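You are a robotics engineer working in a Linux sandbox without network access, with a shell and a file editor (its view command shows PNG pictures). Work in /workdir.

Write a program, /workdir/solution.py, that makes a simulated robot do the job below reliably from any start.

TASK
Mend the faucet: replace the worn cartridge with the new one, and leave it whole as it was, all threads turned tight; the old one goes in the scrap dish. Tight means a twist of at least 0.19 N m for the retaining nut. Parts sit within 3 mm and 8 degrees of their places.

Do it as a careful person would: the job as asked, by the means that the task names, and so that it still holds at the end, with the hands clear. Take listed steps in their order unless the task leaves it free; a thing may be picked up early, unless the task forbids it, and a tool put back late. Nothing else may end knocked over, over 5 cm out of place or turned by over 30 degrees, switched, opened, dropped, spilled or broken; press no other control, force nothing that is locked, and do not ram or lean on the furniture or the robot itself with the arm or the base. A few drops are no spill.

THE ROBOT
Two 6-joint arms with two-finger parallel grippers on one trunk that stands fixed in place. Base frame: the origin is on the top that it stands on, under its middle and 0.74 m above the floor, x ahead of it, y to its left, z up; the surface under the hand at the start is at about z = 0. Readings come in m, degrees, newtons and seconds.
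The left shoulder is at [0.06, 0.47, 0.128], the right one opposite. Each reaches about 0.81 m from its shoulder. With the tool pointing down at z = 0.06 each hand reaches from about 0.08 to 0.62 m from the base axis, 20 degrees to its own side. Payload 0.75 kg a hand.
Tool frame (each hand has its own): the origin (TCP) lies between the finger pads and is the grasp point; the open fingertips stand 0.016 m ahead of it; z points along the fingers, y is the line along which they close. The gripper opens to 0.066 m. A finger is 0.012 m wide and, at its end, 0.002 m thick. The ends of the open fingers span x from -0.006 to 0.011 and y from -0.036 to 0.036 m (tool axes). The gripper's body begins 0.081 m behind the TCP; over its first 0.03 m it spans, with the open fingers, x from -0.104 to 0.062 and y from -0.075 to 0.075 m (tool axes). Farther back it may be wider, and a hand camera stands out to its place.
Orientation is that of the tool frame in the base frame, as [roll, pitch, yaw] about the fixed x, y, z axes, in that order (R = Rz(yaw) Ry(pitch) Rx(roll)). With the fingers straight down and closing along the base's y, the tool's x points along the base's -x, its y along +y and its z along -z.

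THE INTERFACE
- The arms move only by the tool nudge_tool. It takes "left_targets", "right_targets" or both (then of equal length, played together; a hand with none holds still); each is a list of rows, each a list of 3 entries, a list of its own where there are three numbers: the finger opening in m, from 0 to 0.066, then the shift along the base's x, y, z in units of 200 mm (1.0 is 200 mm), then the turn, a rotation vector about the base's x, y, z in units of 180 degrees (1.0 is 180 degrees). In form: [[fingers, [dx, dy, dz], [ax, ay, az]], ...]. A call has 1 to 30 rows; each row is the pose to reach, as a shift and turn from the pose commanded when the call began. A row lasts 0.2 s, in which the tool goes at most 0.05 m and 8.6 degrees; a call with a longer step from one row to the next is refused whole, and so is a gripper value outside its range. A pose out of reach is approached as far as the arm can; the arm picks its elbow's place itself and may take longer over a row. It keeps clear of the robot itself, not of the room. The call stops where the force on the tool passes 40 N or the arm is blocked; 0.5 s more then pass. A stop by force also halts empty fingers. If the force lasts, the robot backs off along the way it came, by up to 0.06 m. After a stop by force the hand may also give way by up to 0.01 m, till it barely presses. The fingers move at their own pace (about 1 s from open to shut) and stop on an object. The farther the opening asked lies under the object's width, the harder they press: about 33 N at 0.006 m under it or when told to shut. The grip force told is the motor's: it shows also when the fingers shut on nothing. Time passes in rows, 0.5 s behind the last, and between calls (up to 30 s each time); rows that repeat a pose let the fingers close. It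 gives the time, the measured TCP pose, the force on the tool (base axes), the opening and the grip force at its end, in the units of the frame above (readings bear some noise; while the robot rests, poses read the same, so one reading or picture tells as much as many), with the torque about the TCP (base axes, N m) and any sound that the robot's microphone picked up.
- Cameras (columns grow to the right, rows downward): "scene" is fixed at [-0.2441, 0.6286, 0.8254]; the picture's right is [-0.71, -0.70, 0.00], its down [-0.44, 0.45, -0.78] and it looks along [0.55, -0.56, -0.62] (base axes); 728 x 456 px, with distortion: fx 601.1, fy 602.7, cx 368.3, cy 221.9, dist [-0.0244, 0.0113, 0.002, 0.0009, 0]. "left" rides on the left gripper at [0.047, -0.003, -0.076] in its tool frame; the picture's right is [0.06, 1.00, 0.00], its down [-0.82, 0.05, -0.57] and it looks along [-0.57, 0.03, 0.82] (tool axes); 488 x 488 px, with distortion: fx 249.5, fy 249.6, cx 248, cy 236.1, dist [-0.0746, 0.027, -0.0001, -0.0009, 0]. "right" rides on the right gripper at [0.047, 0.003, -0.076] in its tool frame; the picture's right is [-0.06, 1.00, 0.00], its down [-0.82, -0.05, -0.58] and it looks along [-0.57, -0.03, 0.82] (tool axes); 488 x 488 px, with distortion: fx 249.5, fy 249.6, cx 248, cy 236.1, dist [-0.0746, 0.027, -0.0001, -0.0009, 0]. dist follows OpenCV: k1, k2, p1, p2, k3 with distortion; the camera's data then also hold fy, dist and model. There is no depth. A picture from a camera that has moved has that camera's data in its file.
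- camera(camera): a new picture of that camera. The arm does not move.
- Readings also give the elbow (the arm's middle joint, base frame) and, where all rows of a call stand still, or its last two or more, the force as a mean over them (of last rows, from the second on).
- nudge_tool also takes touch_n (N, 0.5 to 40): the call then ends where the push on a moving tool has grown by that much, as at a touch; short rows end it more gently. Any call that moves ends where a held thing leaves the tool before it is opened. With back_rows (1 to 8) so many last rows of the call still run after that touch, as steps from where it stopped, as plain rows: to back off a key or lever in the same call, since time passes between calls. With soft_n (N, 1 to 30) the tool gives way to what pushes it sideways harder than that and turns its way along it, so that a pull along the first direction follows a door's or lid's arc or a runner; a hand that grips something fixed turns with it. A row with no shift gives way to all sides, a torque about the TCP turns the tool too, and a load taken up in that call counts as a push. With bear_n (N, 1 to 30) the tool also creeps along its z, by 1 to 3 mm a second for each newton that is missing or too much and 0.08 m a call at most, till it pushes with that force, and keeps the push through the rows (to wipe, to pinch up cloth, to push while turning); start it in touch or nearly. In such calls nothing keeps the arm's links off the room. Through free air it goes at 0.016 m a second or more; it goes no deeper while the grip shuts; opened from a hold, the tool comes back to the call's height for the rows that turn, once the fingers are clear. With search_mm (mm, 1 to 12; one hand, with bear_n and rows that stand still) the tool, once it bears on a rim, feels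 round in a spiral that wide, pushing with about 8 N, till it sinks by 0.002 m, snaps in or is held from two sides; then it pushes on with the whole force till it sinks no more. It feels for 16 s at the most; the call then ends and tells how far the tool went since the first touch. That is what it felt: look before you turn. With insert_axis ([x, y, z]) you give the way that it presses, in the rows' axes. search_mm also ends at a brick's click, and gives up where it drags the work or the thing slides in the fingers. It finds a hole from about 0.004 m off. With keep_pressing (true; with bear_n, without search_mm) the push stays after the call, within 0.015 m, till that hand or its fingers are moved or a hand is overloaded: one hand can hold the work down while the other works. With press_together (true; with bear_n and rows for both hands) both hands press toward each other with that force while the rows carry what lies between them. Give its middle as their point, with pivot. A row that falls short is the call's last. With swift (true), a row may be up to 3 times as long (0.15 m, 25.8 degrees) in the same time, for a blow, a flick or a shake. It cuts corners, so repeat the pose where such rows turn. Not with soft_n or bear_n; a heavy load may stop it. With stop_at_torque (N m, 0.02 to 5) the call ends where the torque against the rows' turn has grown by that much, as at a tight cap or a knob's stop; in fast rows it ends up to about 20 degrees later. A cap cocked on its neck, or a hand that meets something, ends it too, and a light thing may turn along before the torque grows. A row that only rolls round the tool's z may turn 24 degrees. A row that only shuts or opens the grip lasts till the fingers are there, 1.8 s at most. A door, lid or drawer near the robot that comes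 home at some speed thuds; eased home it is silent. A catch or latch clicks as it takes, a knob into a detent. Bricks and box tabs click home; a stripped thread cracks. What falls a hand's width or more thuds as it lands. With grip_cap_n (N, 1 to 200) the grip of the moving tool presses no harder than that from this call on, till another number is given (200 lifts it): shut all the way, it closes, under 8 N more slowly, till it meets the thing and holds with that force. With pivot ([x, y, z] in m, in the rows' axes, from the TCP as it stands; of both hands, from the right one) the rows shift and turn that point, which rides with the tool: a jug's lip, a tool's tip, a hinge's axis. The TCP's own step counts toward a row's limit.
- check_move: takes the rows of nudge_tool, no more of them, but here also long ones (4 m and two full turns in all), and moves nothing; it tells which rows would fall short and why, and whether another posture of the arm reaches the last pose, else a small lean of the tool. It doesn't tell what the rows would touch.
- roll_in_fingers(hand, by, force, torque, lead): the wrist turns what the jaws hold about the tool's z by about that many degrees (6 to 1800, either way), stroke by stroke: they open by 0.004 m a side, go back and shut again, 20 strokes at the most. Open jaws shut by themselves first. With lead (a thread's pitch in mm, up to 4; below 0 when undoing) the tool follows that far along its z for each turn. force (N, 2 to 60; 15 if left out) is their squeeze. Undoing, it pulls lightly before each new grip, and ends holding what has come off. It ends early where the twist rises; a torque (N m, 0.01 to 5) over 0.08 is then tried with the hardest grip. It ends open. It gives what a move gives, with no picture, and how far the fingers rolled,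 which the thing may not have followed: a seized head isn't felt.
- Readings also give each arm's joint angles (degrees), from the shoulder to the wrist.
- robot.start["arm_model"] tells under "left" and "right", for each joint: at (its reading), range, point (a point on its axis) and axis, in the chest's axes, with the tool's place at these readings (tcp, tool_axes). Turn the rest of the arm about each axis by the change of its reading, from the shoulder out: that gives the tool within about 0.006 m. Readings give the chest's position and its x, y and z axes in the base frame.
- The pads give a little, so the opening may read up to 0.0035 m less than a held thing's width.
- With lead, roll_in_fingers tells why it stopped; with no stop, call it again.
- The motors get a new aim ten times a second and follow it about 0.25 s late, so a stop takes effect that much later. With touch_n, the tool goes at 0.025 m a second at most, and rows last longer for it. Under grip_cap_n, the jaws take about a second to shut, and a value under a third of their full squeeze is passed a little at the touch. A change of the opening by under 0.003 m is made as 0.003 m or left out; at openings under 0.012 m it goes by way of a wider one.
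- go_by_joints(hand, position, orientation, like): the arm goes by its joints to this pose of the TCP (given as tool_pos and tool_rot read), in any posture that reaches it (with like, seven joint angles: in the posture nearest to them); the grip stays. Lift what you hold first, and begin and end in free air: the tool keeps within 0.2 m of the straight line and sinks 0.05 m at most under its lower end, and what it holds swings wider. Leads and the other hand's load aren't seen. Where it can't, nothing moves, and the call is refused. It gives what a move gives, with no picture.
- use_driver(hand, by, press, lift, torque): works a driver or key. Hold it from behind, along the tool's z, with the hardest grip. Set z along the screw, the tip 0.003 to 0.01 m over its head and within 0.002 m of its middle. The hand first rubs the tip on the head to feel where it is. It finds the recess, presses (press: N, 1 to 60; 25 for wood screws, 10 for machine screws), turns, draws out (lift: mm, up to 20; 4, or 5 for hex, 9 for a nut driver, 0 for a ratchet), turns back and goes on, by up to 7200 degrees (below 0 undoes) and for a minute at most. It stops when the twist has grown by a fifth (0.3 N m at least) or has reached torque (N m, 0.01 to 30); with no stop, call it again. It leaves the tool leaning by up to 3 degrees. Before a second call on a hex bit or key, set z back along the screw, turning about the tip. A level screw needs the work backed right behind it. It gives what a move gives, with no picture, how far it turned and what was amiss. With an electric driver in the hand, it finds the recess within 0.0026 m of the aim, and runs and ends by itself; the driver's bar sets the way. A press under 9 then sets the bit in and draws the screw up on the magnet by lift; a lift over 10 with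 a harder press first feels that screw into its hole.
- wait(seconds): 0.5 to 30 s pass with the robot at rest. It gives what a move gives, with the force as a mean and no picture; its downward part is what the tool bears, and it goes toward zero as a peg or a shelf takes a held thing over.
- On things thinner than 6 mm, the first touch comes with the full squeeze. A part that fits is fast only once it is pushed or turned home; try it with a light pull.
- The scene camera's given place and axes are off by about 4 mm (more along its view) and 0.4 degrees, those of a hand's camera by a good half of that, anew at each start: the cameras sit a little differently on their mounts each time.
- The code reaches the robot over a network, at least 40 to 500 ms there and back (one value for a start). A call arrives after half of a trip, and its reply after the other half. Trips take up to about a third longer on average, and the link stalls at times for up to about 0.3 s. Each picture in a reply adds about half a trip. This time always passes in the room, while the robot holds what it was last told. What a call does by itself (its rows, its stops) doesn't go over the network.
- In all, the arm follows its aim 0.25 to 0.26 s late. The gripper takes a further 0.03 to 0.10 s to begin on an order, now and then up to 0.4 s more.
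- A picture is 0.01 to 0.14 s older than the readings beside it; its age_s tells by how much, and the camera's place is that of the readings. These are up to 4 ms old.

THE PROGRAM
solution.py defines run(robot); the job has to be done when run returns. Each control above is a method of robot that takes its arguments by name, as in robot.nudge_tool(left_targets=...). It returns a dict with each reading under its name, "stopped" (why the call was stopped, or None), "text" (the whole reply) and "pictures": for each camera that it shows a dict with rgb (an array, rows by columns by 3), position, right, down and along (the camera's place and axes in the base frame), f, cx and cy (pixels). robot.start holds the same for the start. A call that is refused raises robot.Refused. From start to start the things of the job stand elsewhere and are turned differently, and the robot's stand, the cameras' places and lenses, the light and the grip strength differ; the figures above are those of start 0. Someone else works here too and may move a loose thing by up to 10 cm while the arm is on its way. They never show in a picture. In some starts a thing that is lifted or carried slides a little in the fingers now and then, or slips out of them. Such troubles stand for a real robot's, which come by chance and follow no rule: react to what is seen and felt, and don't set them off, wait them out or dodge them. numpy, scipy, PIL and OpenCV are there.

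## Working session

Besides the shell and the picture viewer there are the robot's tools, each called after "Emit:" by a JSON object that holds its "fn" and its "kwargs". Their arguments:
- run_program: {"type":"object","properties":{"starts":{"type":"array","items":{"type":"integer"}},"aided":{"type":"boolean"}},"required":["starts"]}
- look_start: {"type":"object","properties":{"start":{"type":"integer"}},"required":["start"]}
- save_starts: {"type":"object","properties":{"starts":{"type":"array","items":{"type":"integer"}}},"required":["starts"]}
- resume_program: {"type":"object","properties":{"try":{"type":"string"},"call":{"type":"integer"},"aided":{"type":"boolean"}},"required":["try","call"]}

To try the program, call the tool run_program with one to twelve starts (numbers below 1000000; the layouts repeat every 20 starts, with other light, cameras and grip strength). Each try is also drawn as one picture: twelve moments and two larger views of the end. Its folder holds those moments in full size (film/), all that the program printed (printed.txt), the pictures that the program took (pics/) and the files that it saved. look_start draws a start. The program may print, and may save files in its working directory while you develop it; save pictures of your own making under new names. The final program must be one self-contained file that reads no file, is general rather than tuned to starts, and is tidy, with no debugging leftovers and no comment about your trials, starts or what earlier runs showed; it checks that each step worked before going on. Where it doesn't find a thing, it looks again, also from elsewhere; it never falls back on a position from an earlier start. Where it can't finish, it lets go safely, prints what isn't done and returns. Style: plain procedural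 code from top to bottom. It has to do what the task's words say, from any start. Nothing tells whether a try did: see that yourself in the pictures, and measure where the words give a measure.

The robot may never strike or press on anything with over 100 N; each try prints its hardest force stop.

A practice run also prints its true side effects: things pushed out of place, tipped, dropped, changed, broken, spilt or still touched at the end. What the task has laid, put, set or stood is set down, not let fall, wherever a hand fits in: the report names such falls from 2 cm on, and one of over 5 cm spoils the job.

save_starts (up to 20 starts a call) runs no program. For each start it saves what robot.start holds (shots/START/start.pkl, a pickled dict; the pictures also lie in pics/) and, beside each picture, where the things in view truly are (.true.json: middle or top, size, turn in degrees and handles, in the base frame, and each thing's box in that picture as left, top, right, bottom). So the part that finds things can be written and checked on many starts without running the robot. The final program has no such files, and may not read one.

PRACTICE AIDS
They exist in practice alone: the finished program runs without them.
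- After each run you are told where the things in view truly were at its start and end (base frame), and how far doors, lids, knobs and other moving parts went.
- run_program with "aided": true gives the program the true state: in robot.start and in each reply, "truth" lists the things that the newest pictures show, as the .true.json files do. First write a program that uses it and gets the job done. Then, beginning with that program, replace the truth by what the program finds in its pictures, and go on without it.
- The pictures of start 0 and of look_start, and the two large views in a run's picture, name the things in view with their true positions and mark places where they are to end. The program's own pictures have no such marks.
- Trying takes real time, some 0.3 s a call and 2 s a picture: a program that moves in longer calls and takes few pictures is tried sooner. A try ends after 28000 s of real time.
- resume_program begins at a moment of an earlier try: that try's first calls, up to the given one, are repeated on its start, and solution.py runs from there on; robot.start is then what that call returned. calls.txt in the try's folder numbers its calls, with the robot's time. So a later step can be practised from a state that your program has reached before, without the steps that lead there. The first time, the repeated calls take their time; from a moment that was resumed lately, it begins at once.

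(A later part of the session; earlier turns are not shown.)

```bash
cd /workdir; cat dev/src/40_handling.py dev/src/45_nut.py dev/src/50_job.py
```

```text
# ---------------------------------------------------------------- taking and putting

# How far over its seat a part is lined up, and how far over it the part may stop and still count as on it.
ENTRY = {"cartridge": 0.028, "ring": 0.024, "nut": 0.03, "shroud": 0.035, "handle": 0.025}
SEATED = {"cartridge": 0.008, "ring": 0.008, "nut": 0.003, "shroud": 0.004, "handle": 0.008}


def grip_room(arm, name, pose, grip):
    """The room for a grip on a part at this pose and, if the grip is a straight one, on the faucet too."""
    hand, faucet = chain(pose, grip["pose"]), ["faucet", name, *arm["stack"]]
    skip = faucet if pose[1][2] > arm["table"] + 0.09 else [name]
    if hand[0][2, 2] > -0.4 or clearance(arm, [hand], skip, opening=grip["opening"])[0] < TIGHT:
        return -1.0
    here = room(arm, hand, skip, ground(arm, pose[1]), grip["opening"])
    return min(here, room(arm, chain(seat(arm, name), grip["pose"]), faucet)) if grip["straight"] else here


def room_to_go_on(arm, name, pose):
    """The room for a straight grip on an upright part, or for a grip that brings a fallen one a quarter turn nearer to upright."""
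    tilt = 90 * round(tilt_of(pose[0]) / 90)
    options = [grip for grip in SLANTED[name] if grip["lean"] in (tilt - 35, 55 - tilt)] if tilt else STRAIGHT[name]
    return max(grip_room(arm, name, pose, grip) for grip in options)


def choose_grip(arm, name, options):
    """The handiest grip that has room; among slanted ones of one lean, that is where the wrist bends least."""
    pose = pose_of(arm, name)
    easy = pose[0].T @ down(bearing(arm, pose[1]), 15)
    if not options[0]["straight"]:
        options = sorted(options, key=lambda grip: (list(LEANS).index(grip["lean"]), np.linalg.norm(grip["pose"][0] - easy)))
    return roomiest(options, lambda grip: (grip_room(arm, name, pose, grip) - TIGHT) / 4 ** abs(LEANS[grip["lean"]] / 90) + TIGHT,
                    MARGIN, "to take the " + name)


def over(arm, name, pose):
    """The pose, raised till the fingers and what they hold are well above a thing."""
    hangs = np.linalg.norm(arm["in hand"][1]) if arm["held"] else 0.016
    return within_reach(arm, raised(pose, max(top_of(arm, name) + hangs + MARGIN + 0.002 - pose[1][2], 0.03)))


def straddle(arm, name, options):
    """Brings the open fingers down around a part."""
    def around():
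        return chain(pose_of(arm, name), arm["grip"]["pose"])

    def viewpoint():
        arm["grip"] = choose_grip(arm, name, options)
        arm["opening"] = arm["grip"]["opening"]
        return over(arm, thing, around())

    thing = "faucet" if name in arm["stack"] else name
    view = visit(arm, thing, viewpoint)
    move(arm, over(arm, thing, around()))
    move(arm, around(), step=0.008)
    if not sight(arm, thing, [view, look(arm)], 0.001):
        raise RuntimeError("the %s isn't between the fingers" % name)
    settle(arm, around())


def shut_on(arm, name):
    arm["width"] = fingers(arm, 0)
    if abs(arm["width"] - arm["grip"]["width"]) > 0.003:
        raise RuntimeError("the fingers don't shut on the " + name)


def note_grip(arm, name):
    """Notes how a part that is still in its place sits in the shut fingers."""
    (rot, pos), pose = tool(arm), pose_of(arm, name)
    if name == "cartridge" and arm["grip"]["straight"]:
        pose = yawed((yaw_of(rot) - yaw_of(pose[0]) + 90) % 180 - 90) @ pose[0], pose[1]
    seen, score = fit([look(arm)], edges_of(name, pose), pose, [0.001, 0.001, 0.001 * (name in arm["stack"]), 0, 0, 0.03 * (name == "handle")])
    arm["held"], arm["in hand"] = name, chain(undo((rot, pos)), seen if score > 0.3 else pose)
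    arm["stack"].pop(name, None)
    arm["things"].pop(name, None)


def check_grip(arm, view):
    """Measures anew how the held part sits in the fingers, in which it may have slid."""
    hand, name = tool(arm), arm["held"]
    pose, score = fit([view], EDGES[name], chain(hand, arm["in hand"]), [0.002, 0.001, 0.004, 0, 0, 0.02 * (name == "handle")], hand[0])
    if score > 0.3:
        arm["in hand"] = chain(undo(hand), pose)


def let_go(arm, opening):
    """Takes the push off the hand, then opens it."""
    arm["held"] = None
    play(arm, [joints(arm)], free=False)
    fingers(arm, opening)


def lift_clear(arm, name=None):
    """Rises slowly and straight till the hand and its load are above a thing, or above the faucet if they are on it."""
    place = tool(arm)[1]
    on_faucet = off_axis(arm, place) < 0.04 and place[2] > arm["table"] + 0.11
    move(arm, over(arm, name or ("faucet" if on_faucet else "table"), tool(arm)), step=0.006)


def pick(arm, name, kind=STRAIGHT):
    """Takes a part from where it is and lifts it."""
    straddle(arm, name, kind[name])
    if name == "nut" and name in arm["stack"]:
        unscrew(arm)
    shut_on(arm, name)
    note_grip(arm, name)
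    lift_clear(arm)


def lower(arm, pose, press):
    """Lowers the held part toward a pose till the arm trails by press; tells how far above the pose that is."""
    goal = chain(pose, undo(arm["in hand"]))
    height = tool(arm)[1][2] - goal[1][2]
    for aim in np.linspace(height, -press - 0.001, int(height / 0.008) + 3)[1:]:
        move(arm, raised(goal, aim), step=0.003, free=False)
        height = tool(arm)[1][2] - goal[1][2]
        if height - aim > press:
            break
    return height


def set_down(arm, pose, on="table"):
    """Puts the held part down at a pose and withdraws the hand."""
    name, goal = arm["held"], chain(pose, undo(arm["in hand"]))
    travel(arm, over(arm, on, goal))
    move(arm, raised(goal, 0.01), step=0.008)
    lower(arm, pose, 0.003)
    arm["things"][name] = pose[0], np.r_[chain(tool(arm), arm["in hand"])[1][:2], pose[1][2]]
    let_go(arm, arm["grip"]["opening"])
    lift_clear(arm, name)


def stands(arm, places, turns):
    """Poses for the held part at these places, as upright as the grip allows, with the tool turned so far from the arm's direction."""
    hand, tilt = arm["in hand"][0].T, LEANS[arm["grip"]["lean"]]
    rot = turn([0, np.radians(tilt), 0]) @ yawed(np.degrees(np.arctan2(hand[0, 1], hand[1, 1])))
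    return [(yawed(bearing(arm, place) + by) @ rot, place + UP * foot_height(arm["held"], tilt)) for place in places for by in turns]


def free_places(arm):
    """Places on the table, but not in the dish, the nearest to the hand first."""
    places = grid([0.3, 0, arm["table"]], 0.44, 0.02)
    places = places[(abs(places[:, 0] - 0.3) < 0.21) & (ground(arm, places) == 0)]
    return places[np.argsort(np.linalg.norm(places - tool(arm)[1], axis=1))]


def standing_room(arm, pose):
    return room(arm, chain(pose, undo(arm["in hand"])), floor=0, opening=OPEN)


def park(arm):
    """Stands the held part on a free place of the table, on the arm's own side and well within its reach."""
    shoulder = arm["points"][0]
    places = [place for place in free_places(arm) if place[1] / shoulder[1] > 0.32 and np.linalg.norm(place - shoulder) < 0.47]
    set_down(arm, roomiest(stands(arm, places, (0, 60, -60, 120, -120)), lambda pose: standing_room(arm, pose), 0.03, "for the " + arm["held"]))


def peek(arm):
    """A pose from which the camera sees the faucet's top past the held part."""
    rot, pos = chain(seat(arm, arm["held"]), undo(arm["in hand"]))
    return over(arm, "faucet", (rot, pos - 0.04 * rot[:, 0]))


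def mount(arm):
    """Lowers the held part onto its seat on the faucet and keeps hold of it."""
    name = arm["held"]
    check_grip(arm, visit(arm, "faucet", lambda: peek(arm)))
    goal = chain(seat(arm, name), undo(arm["in hand"]))
    move(arm, over(arm, "faucet", goal))
    move(arm, raised(goal, ENTRY[name]), step=0.006)
    settle(arm, raised(goal, ENTRY[name]), 0.0005)
    if lower(arm, seat(arm, name), 0.005) > SEATED[name]:
        raise RuntimeError("the %s doesn't go onto its seat" % name)


# ---------------------------------------------------------------- the nut and the handle

PITCH = 0.0015
STROKE = np.radians([-35, 155])    # the wrist's roll at the ends of a stroke; growing, it tightens


def roll(arm, angle, **options):
    """Rolls the wrist alone to an angle."""
    start = joints(arm)
    count = int(abs(angle - start[5]) / np.radians(7.3)) + 1
    return play(arm, np.linspace(start, np.r_[start[:5], angle], count + 1)[1:], free=False, **options)


def stroke_nut(arm, angle, **options):
    """Turns the gripped nut and notes its new height; the circle that the TCP runs shows where its axis truly is."""
    (rot0, pos0), start, faucet = tool(arm), joints(arm)[5], arm["things"]["faucet"]
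    whole = roll(arm, angle, **options)
    (rot1, pos1), turned = tool(arm), joints(arm)[5] - start
    arm["stack"]["nut"] = np.clip(arm["stack"]["nut"] - PITCH * turned / (2 * np.pi), SEATS["nut"], SEATS["nut"] + THREAD)
    if abs(reading(arm, "width") - arm["width"]) > 0.002:
        raise RuntimeError("the fingers slide on the nut")
    if abs(turned) > 2:
        off = np.linalg.solve((rot0 - rot1)[:2, :2], (pos1 - pos0)[:2])
        arm["things"]["faucet"] = faucet[0], np.r_[pos1[:2] + rot1[:2, :2] @ off, faucet[1][2]]
    return whole


def regrip_nut(arm, angle):
    """Rolls the open fingers to an angle and shuts them on the nut."""
    let_go(arm, OPEN)
    rolled = np.r_[joints(arm)[:5], angle]
    goal = down(yaw_of(forward(arm, rolled)[0]) + 180), seat(arm, "nut")[1] + UP * arm["grip"]["pose"][1][2]
    play(arm, sweep(arm, joints(arm), inverse(arm, goal, rolled)))
    settle(arm, goal)
    shut_on(arm, "nut")


def unscrew(arm):
    """Turns the nut back, stroke by stroke, till it is off its thread and follows a light pull."""
    blocked = False
    for _ in range(12):
        if blocked or arm["stack"]["nut"] > SEATS["nut"] + THREAD - 0.0002:
            shut_on(arm, "nut")
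            start = tool(arm)
            move(arm, raised(start, 0.011), step=0.003, free=False)
            rise = tool(arm)[1][2] - start[1][2]
            if rise > 0.005:
                arm["stack"]["nut"] += rise
                return
            move(arm, start, step=0.003, free=False)
        regrip_nut(arm, STROKE[1])
        blocked = not stroke_nut(arm, STROKE[0], **dict(stop_at_torque=0.3) if arm["stack"]["nut"] > SEATS["nut"] else {})
    raise RuntimeError("the nut doesn't come off")


def wring(arm, idle):
    """Turns the nut on in small steps till it resists hard or the pads slide; tells the twist that it has taken."""
    start, twist = tool(arm)[1], 0.0
    for _ in range(8):
        stroke_nut(arm, joints(arm)[5] + np.radians(4), push=5, hold=1)
        twist = max(twist, reading(arm, "moment")[2] - idle)
        if twist > 0.4 or np.linalg.norm((tool(arm)[1] - start)[:2]) > 0.0025:
            break
    return twist


def tighten(arm):
    """Screws the nut down from the start of its thread till the twist is well over the one asked for."""
    idle = [0.15]    # the wrist's own friction, which is read while the nut runs freely
    for _ in range(12):
        regrip_nut(arm, STROKE[0])
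        if stroke_nut(arm, STROKE[1], push=5, stop_at_torque=0.2):
            idle.append(reading(arm, "moment")[2])
        elif joints(arm)[5] < STROKE[1] - 0.4 and wring(arm, np.median(idle)) > 0.25:
            if arm["stack"]["nut"] > SEATS["nut"] + PITCH:
                raise RuntimeError("the nut jams before it is down")
            arm["stack"]["nut"] = SEATS["nut"]
            return
    raise RuntimeError("the nut doesn't get tight")


def snap_on(arm):
    """Pushes the held handle down, harder and harder, till it is heard to snap onto the stem."""
    q = joints(arm)
    for force in range(10, 27, 4):
        play(arm, [q] * 3, free=False, push=force, hold=2)
        if "snap" in str(arm["reply"].get("heard")):
            return
    raise RuntimeError("the handle doesn't snap on")


# ---------------------------------------------------------------- getting a part to the right hand

def go_home(arm):
    travel(arm, own_side(arm, *HOME))


def scrapped(arm, name):
    """Tells whether a part is the worn cartridge and is in the dish."""
    rot, pos = pose_of(arm, name)
    return name == "cartridge" and "spare" in arm["things"] and pos[2] < 0.05 and in_dish(arm, pos + 0.03 * rot[:, 2])


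def ready(arm, name):
    """Tells whether a part is on the faucet or in the dish, or stands where a straight grip can take it."""
    pose = pose_of(arm, name)
    return name in arm["stack"] or scrapped(arm, name) or upright(pose) and room_to_go_on(arm, name, pose) > 0.003


def choose_arm(name, right, left):
    """Tells the left arm what the right one knows, and picks the nearer of the arms that can take a part."""
    left["things"].update({thing: chain(left["from right"], pose) for thing, pose in right["things"].items() if thing not in FIXED})
    left["stack"] = dict(right["stack"])
    return roomiest([right, left] if right["things"][name][1][1] < 0 else [left, right],
                    lambda arm: max(grip_room(arm, name, arm["things"][name], grip) for grip in SLANTED[name]), 0.005, "to take the " + name)


def fetch(arm, name, right):
    """A hand takes a part and puts it down, more upright if it has fallen, where the right hand can go on with it."""
    def gap(pose):
        theirs = chain(undo(arm["from right"]), pose)
        if stretch(right, down(0), theirs[1] + UP * 0.08) > REACH - 0.02 or standing_room(arm, pose) < 0.003:
            return -1.0
        return min(standing_room(arm, pose), room_to_go_on(dict(right, held=None), name, theirs))

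    fallen = not upright(arm["things"][name])
    pick(arm, name, SLANTED)
    turns = (0, 25, -25, 60, -60) + (120, -120, 180) * fallen
    set_down(arm, roomiest(stands(arm, free_places(arm), turns), gap, 0.03, "to put the %s down" % name))
    if fallen and upright(arm["things"][name]):
        arm["things"][name] = spot(arm, [look(arm)], name, arm["things"][name][1], 0.012)


def free_hand(arm):
    """Puts down what the fingers still hold, or else opens them and rises; tells whether it put something down."""
    width, place = reading(arm, "width"), tool(arm)[1]
    if arm["held"] and width > 0.003 and not (width < arm["width"] - 0.003 and off_axis(arm, place) < 0.03):
        arm["width"] = width
        if place[2] < 0.24:
            lift_clear(arm)
        park(arm)
        return True
    if arm["held"]:
        arm["things"][arm["held"]] = np.eye(3), np.r_[place[:2], arm["table"]]
    let_go(arm, OPEN)
    move(arm, raised(tool(arm), max(0.25 - place[2], 0.0)), step=0.008)
    return False


def attempt(step, name, right, left):
    """Runs a step of the right hand with a part, which is fetched first where it lies awkwardly or out of reach.

    After a mishap the hand is freed, the part is searched for and the step begins anew.
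    """
    arm, mishaps, lost = right, 0, False
    for _ in range(12):
        try:
            if lost and not free_hand(arm):
                search(arm, name, wide=mishaps % 3 == 0)
            lost = False
            if arm is left:
                right["things"][name] = chain(undo(left["from right"]), left["things"][name])
                go_home(left)
                arm = right
            if ready(right, name):
                return step(right, name)
            if choose_arm(name, right, left) is left:
                go_home(right)
                arm = left
            fetch(arm, name, right)
        except (RuntimeError, right["robot"].Refused) as trouble:
            print("Mishap: %s." % trouble)
            mishaps, lost = mishaps + 1, True
            if mishaps == 7:
                break
    raise RuntimeError("the tries with the %s keep failing" % name)


# ---------------------------------------------------------------- the job

def look_around(right, left):
    """Each hand looks over its side; the faucet, which both of them see, ties their frames together."""
    swing(left, own_side(left, *HOME))
    right["stack"], views = dict(SEATS), survey(right)
    for name, near in [("faucet", (0.22, -0.07)), ("dish", (0.3, -0.33)), ("card", (0.5, -0.03))]:
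        right["things"][name] = spot(right, views, name, near, 0.16)
    right["things"]["wall behind the card"] = np.eye(3), right["things"]["card"][1]
    swing(right, own_side(right, *HOME))
    views, faucet = survey(left), right["things"]["faucet"]
    places = grid(np.r_[faucet[1][:2], left["table"]], 0.048, 0.008)
    seen = scan(views, EDGES["faucet"], places, 0.008, yaw_of(faucet[0]) + np.arange(-6, 7, 3))[0]
    left["from right"], right["from right"] = chain(seen, undo(faucet)), (np.eye(3), np.zeros(3))
    right["things"]["spare"] = chain(undo(left["from right"]), spot(left, views, "cartridge", (0.28, 0.25), 0.18))
    swing(left, own_side(left, *HOME))


def take_off(arm, name):
    """Takes a part off the faucet and stands it aside."""
    pick(arm, name)
    park(arm)
    if not sight(arm, name, [look(arm)], 0.003):
        raise RuntimeError("the %s doesn't stand where it was put" % name)


def scrap(arm, name):
    """Takes the worn cartridge and stands it in the dish; the new one then goes by its name."""
    def stand():
        rot, pos = arm["things"]["dish"]
        places = pos + np.array(sorted(grid(UP * DISH, 0.015, 0.015), key=np.linalg.norm)) @ rot.T
        return roomiest(stands(arm, places, (0, 45, -45, 90, -90)), lambda pose: standing_room(arm, pose), MARGIN, "over the dish")

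    if not scrapped(arm, name):
        pick(arm, name)
        visit(arm, "dish", lambda: raised(chain(stand(), undo(arm["in hand"])), 0.12))
        set_down(arm, stand(), "dish")
        view = look(arm)
        if not (sight(arm, name, [view], 0.003) and sight(arm, "dish", [view], 0.004) and scrapped(arm, name)):
            raise RuntimeError("the worn cartridge doesn't stand in the dish")
    arm["things"].update(scrap=arm["things"][name], cartridge=arm["things"].pop("spare"))


def put_on(arm, name):
    """Puts a part on the faucet, makes it fast and checks that it shows there."""
    pick(arm, name)
    mount(arm)
    if name == "handle":
        snap_on(arm)
    arm["stack"][name] = SEATS[name] + THREAD * (name == "nut")
    if name == "nut":
        tighten(arm)
    let_go(arm, arm["grip"]["opening"])
    lift_clear(arm)
    if not sight(arm, "faucet", [look(arm)], 0.003):
        raise RuntimeError("the %s doesn't show on the faucet" % name)


def run(robot):
    right, left = make_arm(robot, "right"), make_arm(robot, "left")
    to_do = ([("take the %s off" % name, take_off, name) for name in ("handle", "shroud", "nut", "ring")]
             + [("put the worn cartridge in the dish", scrap, "cartridge")]
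             + [("put the %s on" % name, put_on, name) for name in SEATS])
    try:
        look_around(right, left)
        while to_do:
            attempt(*to_do[0][1:], right, left)
            to_do.pop(0)
        print("The faucet is mended.")
    except (RuntimeError, robot.Refused) as trouble:
        print("Stopped, because %s. Not done: %s." % (trouble, ", ".join(step[0] for step in to_do)))
    for arm in (left, right):
        try:
            free_hand(arm)
            go_home(arm)
        except (RuntimeError, robot.Refused) as trouble:
            print("The %s hand stays where it is, because %s." % (arm["hand"], trouble))
```

```bash
cd /workdir; cat dev/stub.py dev/stub_faults.py dev/harness.py dev/ed.py dev/lg.sh
```

```text
import sys; sys.path.insert(0,'/workdir/dev')
from harness import run
import sys,zlib; sys.path.insert(0,'/workdir/dev')
import numpy as np, harness as H
def run(robot):
    rng=np.random.default_rng(zlib.crc32(np.ascontiguousarray(robot.start['pictures']['scene']['rgb']).tobytes()))
    seq=[('handle','park'),('shroud','park'),('nut','park'),('ring','park'),('cartridge','scrap'),('cartridge','fetch'),('cartridge','mount'),('ring','mount'),('nut','mount'),('shroud','mount'),('handle','mount')]
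    H.FAULTS[:]=[(seq[i][0],round(rng.uniform(0.05,0.24),3),seq[i][1]) for i in sorted(rng.choice(len(seq),3,replace=False))]
    print(H.FAULTS); H.run(robot); print('left over',H.FAULTS)
"""Development: runs the source with a log of what it does."""
import sys,glob,pickle,traceback,os,time,zlib
import numpy as np, cv2
G={}
for _f in sorted(glob.glob('/workdir/dev/src/*.py')): exec(compile(open(_f).read(),_f,'exec'),G)
np.set_printoptions(precision=1,suppress=True,linewidth=220)
S=dict(n=0,depth=0,views=[],fits=[],truth={},arms={},robot=None)
STATES={}
FAULTS=[]
S['phase']=[]
LOG=open('log.txt','w')
def say(*a): print('%4d'%S['n'],' '*S['depth'],*a,file=LOG,flush=True)
class Spy:
    def __init__(s,robot): s._r=robot; s.start=robot.start; s.Refused=robot.Refused; s.seen(robot.start)
    def seen(s,r):
        for t in r.get('truth') or []:
            if 'centre' not in t: continue
            old=S['truth'].get(t['name']); S['truth'][t['name']]=t
            a=[a for a in S['arms'].values() if a['held'] and a['held'] in t['name'] and a['hand']+'_tool_pos' in r and np.linalg.norm(np.subtract(r[a['hand']+'_tool_pos'],t['centre']))<0.085]
            if a:
                a=a[0]; h=a['hand']; R,p=G['forward'](a,G['inverse'](a,G['read_pose'](r,h),np.radians(r[h+'_joint angles'])[G['JOINTS']])+a['offset'])[:2]
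                tl=np.degrees(np.arccos(min(1,(R@a['in hand'][0])[2,2]))); now=np.array([(p[2]-t['centre'][2])*1000,abs(t['tilt']-tl)]); last=S.get('rel')
                if tl<4 and (last is None or last[0]!=t['name'] or abs(now-last[1]).max()>2.2):
                    say('    H',t['name'],'below TCP %.1f'%now[0],'tilt',t['tilt'],'z',t['foot_top_z'][0],'w %.1f'%(1000*r[h+'_width']),'SLID' if last and last[0]==t['name'] else ''); S['rel']=t['name'],now
                continue
            if old and (np.linalg.norm(np.subtract(old['centre'],t['centre']))>0.0015 or abs(old['tilt']-t['tilt'])>1 or abs(old['yaw']-t['yaw'])>1.5):
                say('    T',t['name'],t['centre'],t['yaw'],t['tilt'],t['foot_top_z'])
    def fault(s,k):
        h='right' if 'right_targets' in k else 'left'; a=S['arms'][h]; rows=k[h+'_targets']
        if not a['held']: S['way']=0; return
        name,way,when=FAULTS[0]
        if a['held']!=name or len(k)>1 or when not in S['phase']: return
        steps=S.get('way',0)+np.cumsum(0.2*np.linalg.norm(np.diff([[0,0,0]]+[r[1] for r in rows],axis=0),axis=1)); S['way']=steps[-1]
        if steps[-1]<way or len(rows)<4: return
        i=min(int(np.argmax(steps>=way)),25); FAULTS.pop(0); rows=[list(r) for r in (rows+rows[-1:]*4)[:i+4]]
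        for r in rows[i:i+3]: r[0]=min(0.066,a['width']+0.009)
        rot0,pos0,_=G['forward'](a,a['aim']); r=s._r.nudge_tool(**{h+'_targets':rows}); s.seen(r)
        R,p=G['read_pose'](r,h); d=(p-pos0)/0.2-rows[-1][1]; t=G['turn_between'](R,G['turn'](np.pi*np.array(rows[-1][2]))@rot0)/np.pi
        r=dict(s._r.nudge_tool(**{h+'_targets':[[0,d.tolist(),t.tolist()]]*6})); S['n']+=1
        r['stopped']='injected slip of the '+name; return r
    def __getattr__(s,name):
        f=getattr(s._r,name)
        def g(**k):
            STATES[S['n']]=pickle.dumps({h:dict(a,robot=None,reply=None) for h,a in S['arms'].items()})
            r=s.fault(k) if name=='nudge_tool' and FAULTS else None
            if r is None: r=f(**k)
            S['n']+=1; s.seen(r)
            if r.get('stopped'): say('    STOP',r['stopped'])
            if r.get('heard'): say('    HEARD',r['heard'])
            return r
        return g
def pose(p): return '%s y%.1f t%s'%(p[1]*1000,G['yaw_of'](p[0]),np.degrees(p[0][:2,2]))
def state(a):
    h=a['hand']; r=a['reply']
    return '%s F%s Mz %.2f w %.1f'%(pose(G['tool'](a)),np.array(r[h+'_ft_force']),r[h+'_moment'][2],r[h+'_width']*1000)
def short(x):
    if isinstance(x,str): return x
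    if isinstance(x,(bool,np.bool_)): return str(x)
    if isinstance(x,(int,float)): return '%.4g'%x
    if isinstance(x,tuple) and len(x)==2 and isinstance(x[0],np.ndarray) and x[0].shape==(3,3): return pose(x)
    if isinstance(x,tuple) and all(isinstance(k,(int,float)) for k in x): return str(x)
    return ''
def wrap(name,before=False,after=True):
    if name not in G: return
    f=G[name]
    def g(*a,**k):
        head=name+'('+', '.join(filter(None,map(short,a)))+')'
        if before: say(head,a[0]['hand']); S['depth']+=1
        S['phase'].append(name)
        try: r=f(*a,**k)
        finally: S['depth']-=before; S['phase'].pop()
        if after: say(head,'->',short(r),state(a[0]))
        return r
    G[name]=g
for n in 'pick park mount scrap tighten unscrew snap_on put_on search set_down survey take_off free_hand fetch'.split(): wrap(n,True,False)
for n in 'travel settle fingers lower roll lift_clear'.split(): wrap(n)
G['print']=lambda *a:(print(*a),say('!!',*a))
def _look(arm,f=G['look']):
    v=f(arm); v['k']=len(S['views']); S['views'].append(dict({k:v[k] for k in ('q','dist','lens','rot','pos')},jpg=cv2.imencode('.png',v['rgb'])[1],n=S['n'],hand=arm['hand'],tool=G['tool'](arm),held=arm['held'],inhand=arm.get('in hand'),truth=dict(S['truth']))); return v
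G['look']=_look
quiet=[0]
def _fit(views,model,p,spread,*a,f=G['fit'],**k):
    r=f(views,model,p,spread,*a,**k)
    if not quiet[0]:
        say('  fit#%d v%s'%(len(S['fits']),[v['k'] for v in views]),len(model),'%.2f'%r[1],pose(r[0]),'d',(r[0][1]-p[1])*1000,'%.1f'%(G['yaw_of'](r[0][0]@p[0].T))); S['fits'].append(([v['k'] for v in views],model,p,r,spread))
    return r
G['fit']=_fit
def _sight(arm,name,views,spread,f=G['sight']):
    r=f(arm,name,views,spread); p=arm['things'][name] if r else S['fits'][-1][3][0]
    say('  SIGHT',name,list(arm['stack'])[-1:] if name=='faucet' else '',len(views),bool(r),'%.2f'%G['agreement'](views,G['faucet_top'](arm)[0] if name=='faucet' else G['edges_of'](name,p),p[0],p[1][None],0.7)[0]); return r
G['sight']=_sight
def _scan(views,model,*a,f=G['scan'],**k):
    quiet[0]=1; t=time.time(); r=f(views,model,*a,**k); quiet[0]=0
    say('  scan#%d v%s'%(len(S['fits']),[v['k'] for v in views]),len(model),'%.2f'%r[1],pose(r[0]),'%.1fs'%(time.time()-t)); S['fits'].append(([v['k'] for v in views],model,r[0],r,None)); return r
G['scan']=_scan
def _cal(arm,views,f=G['calibrate']):
    r=f(arm,views); say('  calibrate',r,np.degrees(arm['offset']),arm['mount'][3:]*1000,'table %.1f'%(arm['table']*1000))
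    for v in views: S['views'][v['k']].update(rot=v['rot'],pos=v['pos'])
    return r
G['calibrate']=_cal
def _go(arm,*a,f=G['let_go']):
    S['rel']=None; return f(arm,*a)
G['let_go']=_go
def _arm(robot,hand,f=G['make_arm']):
    S['arms'][hand]=f(robot,hand); return S['arms'][hand]
G['make_arm']=_arm
cv2.setNumThreads(1)
def _lower(arm,p,press,f=G['lower']):
    if press>0.004:
        T=S['truth']; n=[t for k,t in T.items() if arm['held'] in k and 'worn' not in k and 'old' not in k]; b=T.get('faucet body')
        v=G['look'](arm); n=[t for k,t in T.items() if arm['held'] in k and 'worn' not in k]
        if n and b:
            n=n[0]; a=np.radians(b['yaw']); ax=np.array(b['centre'][:2])+0.05*np.array([np.cos(a),np.sin(a)]); c=np.array(n['centre'][:2])
            if arm['held']=='handle': a=np.radians(n['yaw']); c=c+0.029*np.array([np.cos(a),np.sin(a)])
            R,tp=G['tool'](arm); R=G['yawed'](b['yaw']-G['yaw_of'](arm['things']['faucet'][0]))@R; est=G['chain'](G['tool'](arm),arm['in hand'])
            say('  ENTRY',arm['held'],'v%d'%v['k'],'true off',1000*R[:2,:2].T@(c-ax),'est',1000*R[:2,:2].T@(est[1]-p[1])[:2],'inhand',1000*arm['in hand'][1],'dyaw %.1f'%((n['yaw']-b['yaw']+180)%360-180),'tilt',n['tilt'],'z %.1f est %.1f'%(1000*n['foot_top_z'][0],1000*(est[1][2]-arm['things']['faucet'][1][2])))
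    return f(arm,p,press)
G['lower']=_lower
def restore(robot,run,n):
    L=pickle.load(open(glob.glob('/workdir/runs/%s*'%run)[0]+'/log.pkl','rb')); S['arms']=pickle.loads(L['states'][n]); S['n']=n
    for a in S['arms'].values(): a['robot']=robot; G['note'](a,robot.start)
    return S['arms']['right'],S['arms']['left']
def run(robot,job=None):
    t=time.time()
    try: (job or G['run'])(Spy(robot)); say('END'); [say('  F',t['name'],t['centre'],t['yaw'],t['tilt'],t['foot_top_z']) for t in S['truth'].values()]
    except Exception as e: say(traceback.format_exc()); print('FAILED',repr(e))
    print('calls',S['n'],'real %.0f s'%(time.time()-t))
    pickle.dump(dict(views=S['views'],fits=S['fits'],states=STATES,arms={h:dict(a,robot=None,reply=None) for h,a in S['arms'].items()}),open('log.pkl','wb'))
def sub(f,a,b):
    s=open('/workdir/dev/src/'+f).read(); assert s.count(a)==1,(f,a,s.count(a)); open('/workdir/dev/src/'+f,'w').write(s.replace(a,b))
def between(f,a,b,new):
    s=open('/workdir/dev/src/'+f).read(); i=s.index(a); j=s.index(b,i) if b else len(s); open('/workdir/dev/src/'+f,'w').write(s[:i]+new+s[j:])
B,V,T,R,S,H,N,J='10_base.py 20_vision.py 25_things.py 30_travel.py 35_seeing.py 40_handling.py 45_nut.py 50_job.py'.split()
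#!/bin/bash
# lg.sh RUN FROM TO
awk -v a=$2 -v b=$3 '$1+0>=a && $1+0<=b' /workdir/runs/$1*/log.txt | grep -v "travel\|lift_clear\|fingers(0\.\|free_hand\|lower(" | sed 's/ F\[.*w / w /; s/  */ /g' | cut -c1-${4:-140}
```

```bash
cd /workdir; cat runs/039_start101/printed.txt | cut -c1-300; grep -n "STOP\|!!" runs/039_start101/log.txt | cut -c1-160; echo; cat runs/039_start131/printed.txt | cut -c1-300; grep -n "STOP\|!!" runs/039_start131/log.txt | cut -c1-160
```

```text
[('nut', 0.14, 'park'), ('ring', 0.094, 'park'), ('cartridge', 0.099, 'scrap')]
Mishap: the nut slipped in the fingers.
Mishap: the ring slipped in the fingers.
Mishap: the cartridge slipped in the fingers.
Mishap: the cartridge isn't between the fingers.
Mishap: the cartridge isn't found.
Mishap: there is no room to take the cartridge.
Mishap: the cartridge isn't between the fingers.
Mishap: the cartridge isn't between the fingers.
Mishap: there is no room to take the cartridge.
Mishap: the cartridge isn't between the fingers.
Stopped, because the tries with the cartridge keep failing. Not done: put the cartridge on, put the ring on, put the nut on, put the shroud on, put the handle on.
calls 795 real 3444 s
left over []
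105: 145         STOP injected slip of the nut
106: 145  !! Mishap: the nut slipped in the fingers.
154: 189         STOP injected slip of the ring
155: 189  !! Mishap: the ring slipped in the fingers.
216: 260       STOP injected slip of the cartridge
217: 260  !! Mishap: the cartridge slipped in the fingers.
514: 411  !! Mishap: the cartridge isn't between the fingers.
750: 501  !! Mishap: the cartridge isn't found.
830: 534  !! Mishap: there is no room to take the cartridge.
1061: 620  !! Mishap: the cartridge isn't between the fingers.
1228: 691  !! Mishap: the cartridge isn't between the fingers.
1308: 724  !! Mishap: there is no room to take the cartridge.
1467: 786  !! Mishap: the cartridge isn't between the fingers.
1468: 786  !! Stopped, because the tries with the cartridge keep failing. Not done: put the cartridge on, put the ring on, put the nut on, put the shroud on, pu

[('cartridge', 0.085, 'scrap'), ('nut', 0.052, 'mount'), ('handle', 0.197, 'mount')]
Mishap: the cartridge slipped in the fingers.
Mishap: the fingers don't shut on the cartridge.
Mishap: the cartridge isn't between the fingers.
Mishap: the cartridge isn't between the fingers.
Mishap: the fingers don't shut on the cartridge.
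Mishap: the cartridge isn't between the fingers.
Mishap: the fingers don't shut on the cartridge.
Stopped, because the tries with the cartridge keep failing. Not done: put the worn cartridge in the dish, put the cartridge on, put the ring on, put the nut on, put the shroud on, put the handle on.
calls 414 real 1776 s
left over [('nut', 0.052, 'mount'), ('handle', 0.197, 'mount')]
148: 185       STOP injected slip of the cartridge
149: 185  !! Mishap: the cartridge slipped in the fingers.
237: 226  !! Mishap: the fingers don't shut on the cartridge.
323: 263  !! Mishap: the cartridge isn't between the fingers.
402: 293  !! Mishap: the cartridge isn't between the fingers.
490: 335  !! Mishap: the fingers don't shut on the cartridge.
576: 372  !! Mishap: the cartridge isn't between the fingers.
657: 405  !! Mishap: the fingers don't shut on the cartridge.
658: 405  !! Stopped, because the tries with the cartridge keep failing. Not done: put the worn cartridge in the dish, put the cartridge on, put the ring on, pu
```

```bash
cd /workdir; dev/lg.sh 039_start131 170 300 170 | grep -v "scan#" | head -70
```

```text
 171 fit#28 v[35] 80 1.36 [ 300.6 -238.2 1. ] y103.5 t[0. 0.] d [0.2 1.2 0. ] -0.0
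 171 SIGHT ring 1 True 1.36
 171 scrap(cartridge) right
 171 pick(cartridge) right
 175 fit#29 v[36] 48 1.25 [ 244. -110.1 0.3] y-48.3 t[0. 0.] d [ 1.8 -0.1 0. ] 0.1
 175 fit#30 v[36] 128 0.50 [ 242.5 -109.8 0.3] y-48.3 t[0. 0.] d [0.3 0.3 0. ] -0.0
 175 SIGHT faucet ['cartridge'] 1 True 0.50
 178 fit#31 v[36, 37] 48 1.17 [ 243.9 -110.2 0.3] y-48.3 t[0. 0.] d [ 1.3 -0.4 0. ] 0.0
 178 fit#32 v[36, 37] 128 0.50 [ 242.4 -109.4 -0.4] y-48.3 t[0. 0.] d [-0.2 0.4 -0.7] -0.0
 178 SIGHT faucet ['cartridge'] 2 True 0.50
 179 settle([ 242.4 -109.4 184.6] y-48.3 t[0. 0.]) -> [ 242.5 -110.1 185.7] y-48.6 t[-0.1 0. ] w 39.9
 180 fingers(0) -> 0.0069 [ 241.7 -108.7 185.6] y-48.6 t[-0.3 0.4] w 6.9
 181 fit#33 v[38] 128 0.36 [ 242.4 -109.3 104.2] y-48.6 t[0. 0.] d [ 0. 0. -0.4] -0.0
 182 H worn cartridge below TCP 38.6 tilt 1 z 0.148 w 6.9 
 183 T worn cartridge [0.11, -0.173, 0.018] 113.0 90 [-0.006, 0.041]
 185 STOP injected slip of the cartridge
 185 !! Mishap: the cartridge slipped in the fingers.
 188 search(cartridge) right
 196 search(cartridge) right
 216 fetch(cartridge) right
 216 pick(cartridge) right
 219 fit#97 v[52] 120 0.63 [ 430.4 -189.8 10.3] y29.7 t[-19.1 -30.5] d [ 1.5 -0.9 0. ] 8.8
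 219 SIGHT cartridge 1 True 0.63
 222 fit#98 v[52, 53] 120 0.38 [ 431.6 -191.8 7.9] y29.9 t[-18.9 -30.6] d [ 1.1 -2. -2.4] 0.2
 222 SIGHT cartridge 2 True 0.38
 225 settle([ 410.7 -225.5 56.9] y153.9 t[18.9 30.6]) -> [ 410. -225.5 56.7] y154.1 t[18.8 30.4] w 55.1
 226 fingers(0) -> 0 [ 409.7 -225.8 56.4] y154.0 t[18.7 30.3] w 0.0
 226 !! Mishap: the fingers don't shut on the cartridge.
 229 search(cartridge) right
 237 search(cartridge) right
 257 fetch(cartridge) right
 257 pick(cartridge) right
 260 fit#162 v[67] 120 0.58 [ 425.9 -106.5 10.3] y-14.4 t[-27.2 17.1] d [0.5 2.3 0. ] -6.7
 260 SIGHT cartridge 1 True 0.58
 263 fit#163 v[67, 68] 120 0.29 [ 425.5 -106.5 10.6] y-15.6 t[-26.8 17.6] d [-0.4 -0. 0.3] -1.2
 263 SIGHT cartridge 2 False 0.29
 263 !! Mishap: the cartridge isn't between the fingers.
 266 search(cartridge) right
 286 fetch(cartridge) right
 286 pick(cartridge) right
 290 fit#224 v[78] 120 0.42 [ 429.1 -191.3 12.5] y27.2 t[-24.3 -23.6] d [ 1.4 -2.8 0. ] 1.2
 290 SIGHT cartridge 1 True 0.42
 293 fit#225 v[78, 79] 120 0.34 [ 433.6 -192.5 5. ] y25.0 t[-25.2 -22.6] d [ 4.5 -1.1 -7.6] -2.2
 293 SIGHT cartridge 2 False 0.34
 293 !! Mishap: the cartridge isn't between the fingers.
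 296 search(cartridge) right
```

```bash
cd /workdir; dev/lg.sh 039_start101 255 415 170 | grep -v "scan#" | head -90
```

```text
 255 fingers(0) -> 0.0069 [ 223.2 -125. 184.8] y-43.8 t[0.2 0.4] w 6.9
 256 fit#48 v[55] 128 0.24 [ 222.1 -124.8 104.5] y-43.8 t[0. 0.] d [-0.6 -0. 0.2] 0.0
 257 H worn cartridge below TCP 37.3 tilt 0 z 0.148 w 6.9 
 258 T worn cartridge [0.278, -0.277, 0.035] -73.0 69 [0.003, 0.066]
 260 STOP injected slip of the cartridge
 260 !! Mishap: the cartridge slipped in the fingers.
 263 search(cartridge) right
 271 search(cartridge) right
 293 fetch(cartridge) left
 293 pick(cartridge) left
 296 fit#112 v[69] 120 0.15 [412.6 192.7 5.4] y65.8 t[-12.1 -28. ] d [ 0.9 -7.9 0. ] -6.5
 296 SIGHT cartridge 1 False 0.15
 296 search(cartridge) left
 304 search(cartridge) left
 327 fit#176 v[83] 120 0.38 [277.7 200.4 6.4] y-132.7 t[16.2 15.6] d [4.3 0.4 0. ] 5.8
 327 SIGHT cartridge 1 True 0.38
 330 fit#177 v[83, 84] 120 0.40 [276.5 199.3 3. ] y-132.1 t[16. 15.8] d [-1.2 -1. -3.4] 0.6
 330 SIGHT cartridge 2 True 0.40
 331 settle([295.9 218.7 58.6] y49.3 t[-33.4 -35.3]) -> [295.6 219.1 57.8] y50.1 t[-33.3 -35.5] w 55.0
 332 T new cartridge [0.274, 0.203, 0.042] -104.0 2 [0.0, 0.085]
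 332 fingers(0) -> 0.0225 [295. 218.9 57.5] y50.6 t[-33.2 -35.6] w 22.5
 333 fit#178 v[85] 120 0.39 [275.5 200.2 3. ] y-132.1 t[16. 15.8] d [-0.9 0.8 0. ] -0.0
 334 set_down([240. 60. -0.5] y-127.0 t[0. 0.]) left
 336 H new cartridge below TCP 17.9 tilt 23 z 0.116 w 22.5 
 343 T new cartridge [0.235, 0.07, 0.042] -99.0 0 [0.0, 0.084]
 347 scrap(cartridge) right
 347 pick(cartridge) right
 350 fit#180 v[87] 128 0.88 [220.5 73.8 0.6] y-92.3 t[0. 0.] d [ 4. 10. 0.] 13.5
 350 SIGHT cartridge 1 True 0.88
 353 fit#181 v[87, 88] 128 0.80 [220.6 73.9 0.8] y-97.6 t[0. 0.] d [0. 0.1 0.2] -5.2
 353 SIGHT cartridge 2 True 0.80
 356 settle([220.6 73.9 80.8] y-97.6 t[0. 0.]) -> [221.1 73.9 81.2] y-97.6 t[-0.2 0.2] w 40.0
 357 fingers(0) -> 0.0071 [221.8 72.6 81.1] y-97.6 t[-0.1 -0.1] w 7.1
 358 fit#182 v[89] 128 0.47 [221.5 73.6 0.8] y-97.6 t[0. 0.] d [ 0.9 -0.3 0. ] 0.0
 359 H new cartridge below TCP 38.7 tilt 1 z 0.028 w 7.1 
 362 fit#183 v[90] 40 1.08 [ 254.8 -324.9 0.6] y-76.7 t[0. 0.] d [-0.1 -0.7 0. ] -0.3
 362 SIGHT dish 1 True 1.08
 362 set_down([ 254.8 -324.9 4.6] y-143.3 t[0. 0.], dish) right
 365 H worn cartridge below TCP 60.0 tilt 69 z 0.001 w 6.9 
 366 H new cartridge below TCP 38.7 tilt 1 z 0.009 w 6.9 
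 366 H worn cartridge below TCP 54.7 tilt 69 z 0.001 w 6.9 
 367 H new cartridge below TCP 38.5 tilt 0 z 0.005 w 6.9 
 367 H worn cartridge below TCP 50.5 tilt 69 z 0.001 w 6.9 
 368 H new cartridge below TCP 37.9 tilt 0 z 0.004 w 7.1 
 368 H worn cartridge below TCP 48.9 tilt 69 z 0.001 w 7.1 
 372 fit#184 v[91] 128 0.89 [ 254.4 -325.6 4.6] y-146.5 t[0. 0.] d [ 0.1 -0.4 0. ] -3.2
 372 SIGHT cartridge 1 True 0.89
 372 fit#185 v[91] 40 0.94 [ 255.2 -324.5 0.6] y-76.5 t[0. 0.] d [0.4 0.3 0. ] 0.2
 372 SIGHT dish 1 True 0.94
 372 fetch(cartridge) right
 372 pick(cartridge) right
 376 fit#186 v[92] 128 0.16 [272.7 210.5 0.6] y-110.1 t[0. 0.] d [14.4 2.5 0. ] -6.7
 376 SIGHT cartridge 1 False 0.16
 376 search(cartridge) right
 385 search(cartridge) right
 408 fit#250 v[106] 120 0.52 [ 418.8 -120.4 10.7] y52.2 t[-20.5 -23.8] d [ 2.1 -3.3 0. ] 7.0
 408 SIGHT cartridge 1 True 0.52
 411 fit#251 v[106, 107] 120 0.31 [ 416.5 -120.5 15.4] y51.8 t[-20.7 -23.7] d [-2.3 -0.1 4.7] -0.4
 411 SIGHT cartridge 2 False 0.31
 411 !! Mishap: the cartridge isn't between the fingers.
 414 search(cartridge) right
```

```bash
cd /workdir; dev/lg.sh 039_start131 186 216 120 | awk '/scan#/ {if ($5+0>0.42) print; next} {print}' | head -50; cat dev/dbg.py dev/t10.py
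```

```text
 188 search(cartridge) right
 196 scan#34 v[40, 41, 42] 64 0.30 [ 441.6 -103.2 1. ] y26.7 t[0. 0.] 3.1s
 196 scan#35 v[40, 41, 42] 60 0.54 [ 426.5 -109.9 6.1] y-11.2 t[-24.4 10.8] 18.6s
 196 scan#36 v[40, 41, 42] 60 0.44 [422.2 -74.2 18.5] y-93.9 t[ -3.9 -57.2] 20.6s
 196 search(cartridge) right
 216 scan#37 v[44, 51, 50] 64 0.05 [ 58.9 -532.3 1. ] y-37.4 t[0. 0.] 1.2s
 216 scan#38 v[44, 51, 50] 60 0.16 [ 58.3 -456.4 10.2] y-134.3 t[21.9 18.4] 5.5s
 216 scan#39 v[44, 51, 50] 60 0.11 [ 17.7 -589.7 18.5] y11.7 t[56.1 11.6] 2.9s
 216 scan#40 v[50, 51, 44] 64 0.14 [ 56.6 -274.6 1. ] y15.9 t[0. 0.] 0.7s
 216 scan#41 v[50, 51, 44] 60 0.27 [ 33.8 -271.9 2.9] y177.1 t[33.1 -3.1] 4.8s
 216 scan#42 v[50, 51, 44] 60 0.17 [ -7.8 -272.1 18.5] y29.5 t[49.9 28.2] 5.2s
 216 scan#43 v[50, 51, 49] 64 0.15 [ 41.5 -142. 1. ] y92.2 t[0. 0.] 0.9s
 216 scan#44 v[50, 51, 49] 60 0.31 [ 36.1 -237.4 10.4] y-174.9 t[24.7 -4.1] 4.4s
 216 scan#45 v[50, 51, 49] 60 0.19 [ 4.8 -168.9 18.5] y1.1 t[57.3 1.1] 4.6s
 216 scan#46 v[49, 50, 48] 64 0.26 [ 26.9 -12.7 1. ] y-91.9 t[0. 0.] 1.0s
 216 scan#47 v[49, 50, 48] 60 0.39 [-40.2 -8.9 10.5] y157.1 t[ 24.5 -10.8] 5.5s
 216 scan#48 v[49, 50, 48] 60 0.35 [ 52.1 -45.3 18.5] y170.4 t[-56.5 9.5] 5.4s
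 216 scan#49 v[49, 50, 48] 64 0.15 [-18.8 66.5 1. ] y18.0 t[0. 0.] 0.9s
 216 scan#50 v[49, 50, 48] 60 0.30 [ -3.7 184.3 10.9] y112.5 t[ 6.8 -22.2] 4.9s
 216 scan#51 v[49, 50, 48] 60 0.28 [-26.4 211.3 18.5] y-58.6 t[ 29.9 -48.9] 5.6s
 216 scan#52 v[44, 51, 45] 64 0.12 [ 167.5 -432.3 1. ] y21.5 t[0. 0.] 1.5s
 216 scan#53 v[44, 51, 45] 60 0.29 [ 148.7 -427. 11.1] y159.2 t[27. -7.1] 9.6s
 216 scan#54 v[44, 51, 45] 60 0.20 [ 158.9 -432.6 18.5] y133.8 t[-39.7 41.3] 8.8s
 216 scan#55 v[44, 51, 45] 64 0.19 [ 206. -297.2 1. ] y-95.5 t[0. 0.] 1.2s
 216 scan#56 v[44, 51, 45] 60 0.34 [ 216.7 -360.3 10. ] y128.4 t[ 17.6 -20.3] 6.6s
 216 scan#57 v[44, 51, 45] 60 0.24 [ 190.2 -337.5 18.5] y14.2 t[55.5 14.1] 7.1s
 216 scan#58 v[50, 51, 48] 64 0.15 [ 126.3 -156.9 1. ] y-76.8 t[0. 0.] 1.1s
 216 scan#59 v[50, 51, 48] 60 0.43 [ 170.2 -151.8 11.3] y-49.6 t[-6.8 21.4] 8.0s
 216 scan#60 v[50, 51, 48] 60 0.30 [ 173.9 -155.5 18.5] y127.2 t[-34.7 45.6] 8.1s
 216 scan#61 v[49, 48, 50] 64 0.18 [116.3 -96. 1. ] y-84.9 t[0. 0.] 1.6s
 216 scan#62 v[49, 48, 50] 60 0.43 [88.9 15.7 7.8] y176.4 t[20.7 -7.6] 8.6s
 216 scan#63 v[49, 48, 50] 60 0.34 [ 57.6 -38.9 18.5] y179.3 t[-57.3 0.7] 7.8s
 216 scan#64 v[49, 48, 50] 64 0.12 [101.4 96.4 1. ] y-68.2 t[0. 0.] 1.0s
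 216 scan#65 v[49, 48, 50] 60 0.42 [105.5 65.3 5. ] y117.2 t[ 8.6 -21.3] 4.5s
 216 scan#66 v[49, 48, 50] 60 0.31 [206.6 211.7 18.5] y99.0 t[-8.9 56.6] 3.2s
 216 scan#67 v[44, 45, 46] 64 0.16 [ 310. -444.8 1. ] y0.1 t[0. 0.] 0.9s
 216 scan#68 v[44, 45, 46] 60 0.34 [ 353.3 -448. 8.5] y48.8 t[-18.7 -18.1] 3.4s
 216 scan#69 v[44, 45, 46] 60 0.29 [ 351.1 -456.2 18.5] y-92.7 t[ -2.7 -57.2] 3.5s
 216 scan#70 v[44, 45, 51] 64 0.22 [ 339.7 -399.1 5. ] y39.7 t[0. 0.] 0.6s
 216 scan#71 v[44, 45, 51] 60 0.37 [ 360.5 -316.2 6.3] y78.1 t[ -3.2 -26.9] 3.2s
 216 scan#72 v[44, 45, 51] 60 0.28 [ 255.5 -356.8 22.5] y108.1 t[-17.8 54.5] 3.2s
 216 scan#73 v[45, 51, 46] 64 0.33 [ 248.7 -124.8 104.6] y89.7 t[0. 0.] 0.7s
 216 scan#74 v[45, 51, 46] 60 0.43 [ 316.1 -127.2 42.1] y0.1 t[-18.2 -4.5] 5.8s
 216 scan#75 v[45, 51, 46] 60 0.29 [ 318.2 -135.5 49. ] y128.4 t[-35.6 44.9] 4.2s
 216 scan#76 v[50, 48, 49] 64 0.31 [ 225.9 -105.3 125.6] y-28.3 t[0. 0.] 1.4s
 216 scan#77 v[50, 48, 49] 60 0.45 [ 238.8 -112.7 138.1] y-27.8 t[-21.1 12.1] 11.0s
 216 scan#78 v[50, 48, 49] 60 0.28 [261.1 13.8 18.5] y84.6 t[ 5.4 57. ] 6.2s
 216 scan#79 v[49, 48, 50] 64 0.19 [278.3 132.8 1. ] y-25.3 t[0. 0.] 0.8s
 216 scan#80 v[49, 48, 50] 60 0.43 [292.3 184.3 6.9] y80.2 t[ -7. -24.6] 5.3s
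 216 scan#81 v[49, 48, 50] 60 0.39 [352.6 207.1 18.5] y89.0 t[ 1. 57.3] 6.2s
import sys,glob,pickle,numpy as np
G={}
for f in sorted(glob.glob('/workdir/dev/src/*.py')): exec(compile(open(f).read(),f,'exec'),G)
globals().update({k:v for k,v in G.items() if k[0]!='_'})
np.set_printoptions(precision=1,suppress=True,linewidth=200)
def state(run,n):
    L=pickle.load(open(glob.glob('/workdir/runs/%s*'%run)[0]+'/log.pkl','rb')); A=pickle.loads(L['states'][n])
    for h,a in A.items(): a['reply']={h+'_width':a['opening']}
    return A['right'],A['left'],L
from dbg import *
import cv2
def crops(run,name,ks,half=60):
    L=pickle.load(open(glob.glob('/workdir/runs/%s*'%run)[0]+'/log.pkl','rb')); out=[]
    for k in ks:
        v=L['views'][k]; t=[t for n,t in L['views'][min(k+1,len(L['views'])-1)]['truth'].items() if name in n][0]; im=cv2.imdecode(v['jpg'],1)[...,::-1]
        d=np.linalg.norm(t['centre']-v['pos']); half=int(250*0.06/d)
        x,y=np.clip(project(v,np.array(t['centre'])+[0.006,-0.005,0]).astype(int),0,487); im=np.pad(im,((200,200),(200,200),(0,0)))[y+200-half:y+200+half,x+200-half:x+200+half]
        im=(255*(cv2.resize(im,(260,260),interpolation=cv2.INTER_CUBIC)/255)**0.7).astype(np.uint8); out.append(cv2.putText(im,'%s v%d'%(run[-3:],k),(3,14),0,0.45,(0,255,255),1))
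    return out
def save(a,cols):
    a=a+[a[0]*0]*(-len(a)%cols); cv2.imwrite('/workdir/v/a.png',np.vstack([np.hstack(a[i:i+cols]) for i in range(0,len(a),cols)]))
if __name__=='__main__':
    save(crops('039_start100','shroud',[28,29,30,38,39])+crops('039_start102','shroud',[28,29,30,31,32])+crops('038_start100','shroud',[34,35,36,37,38]),5)
```

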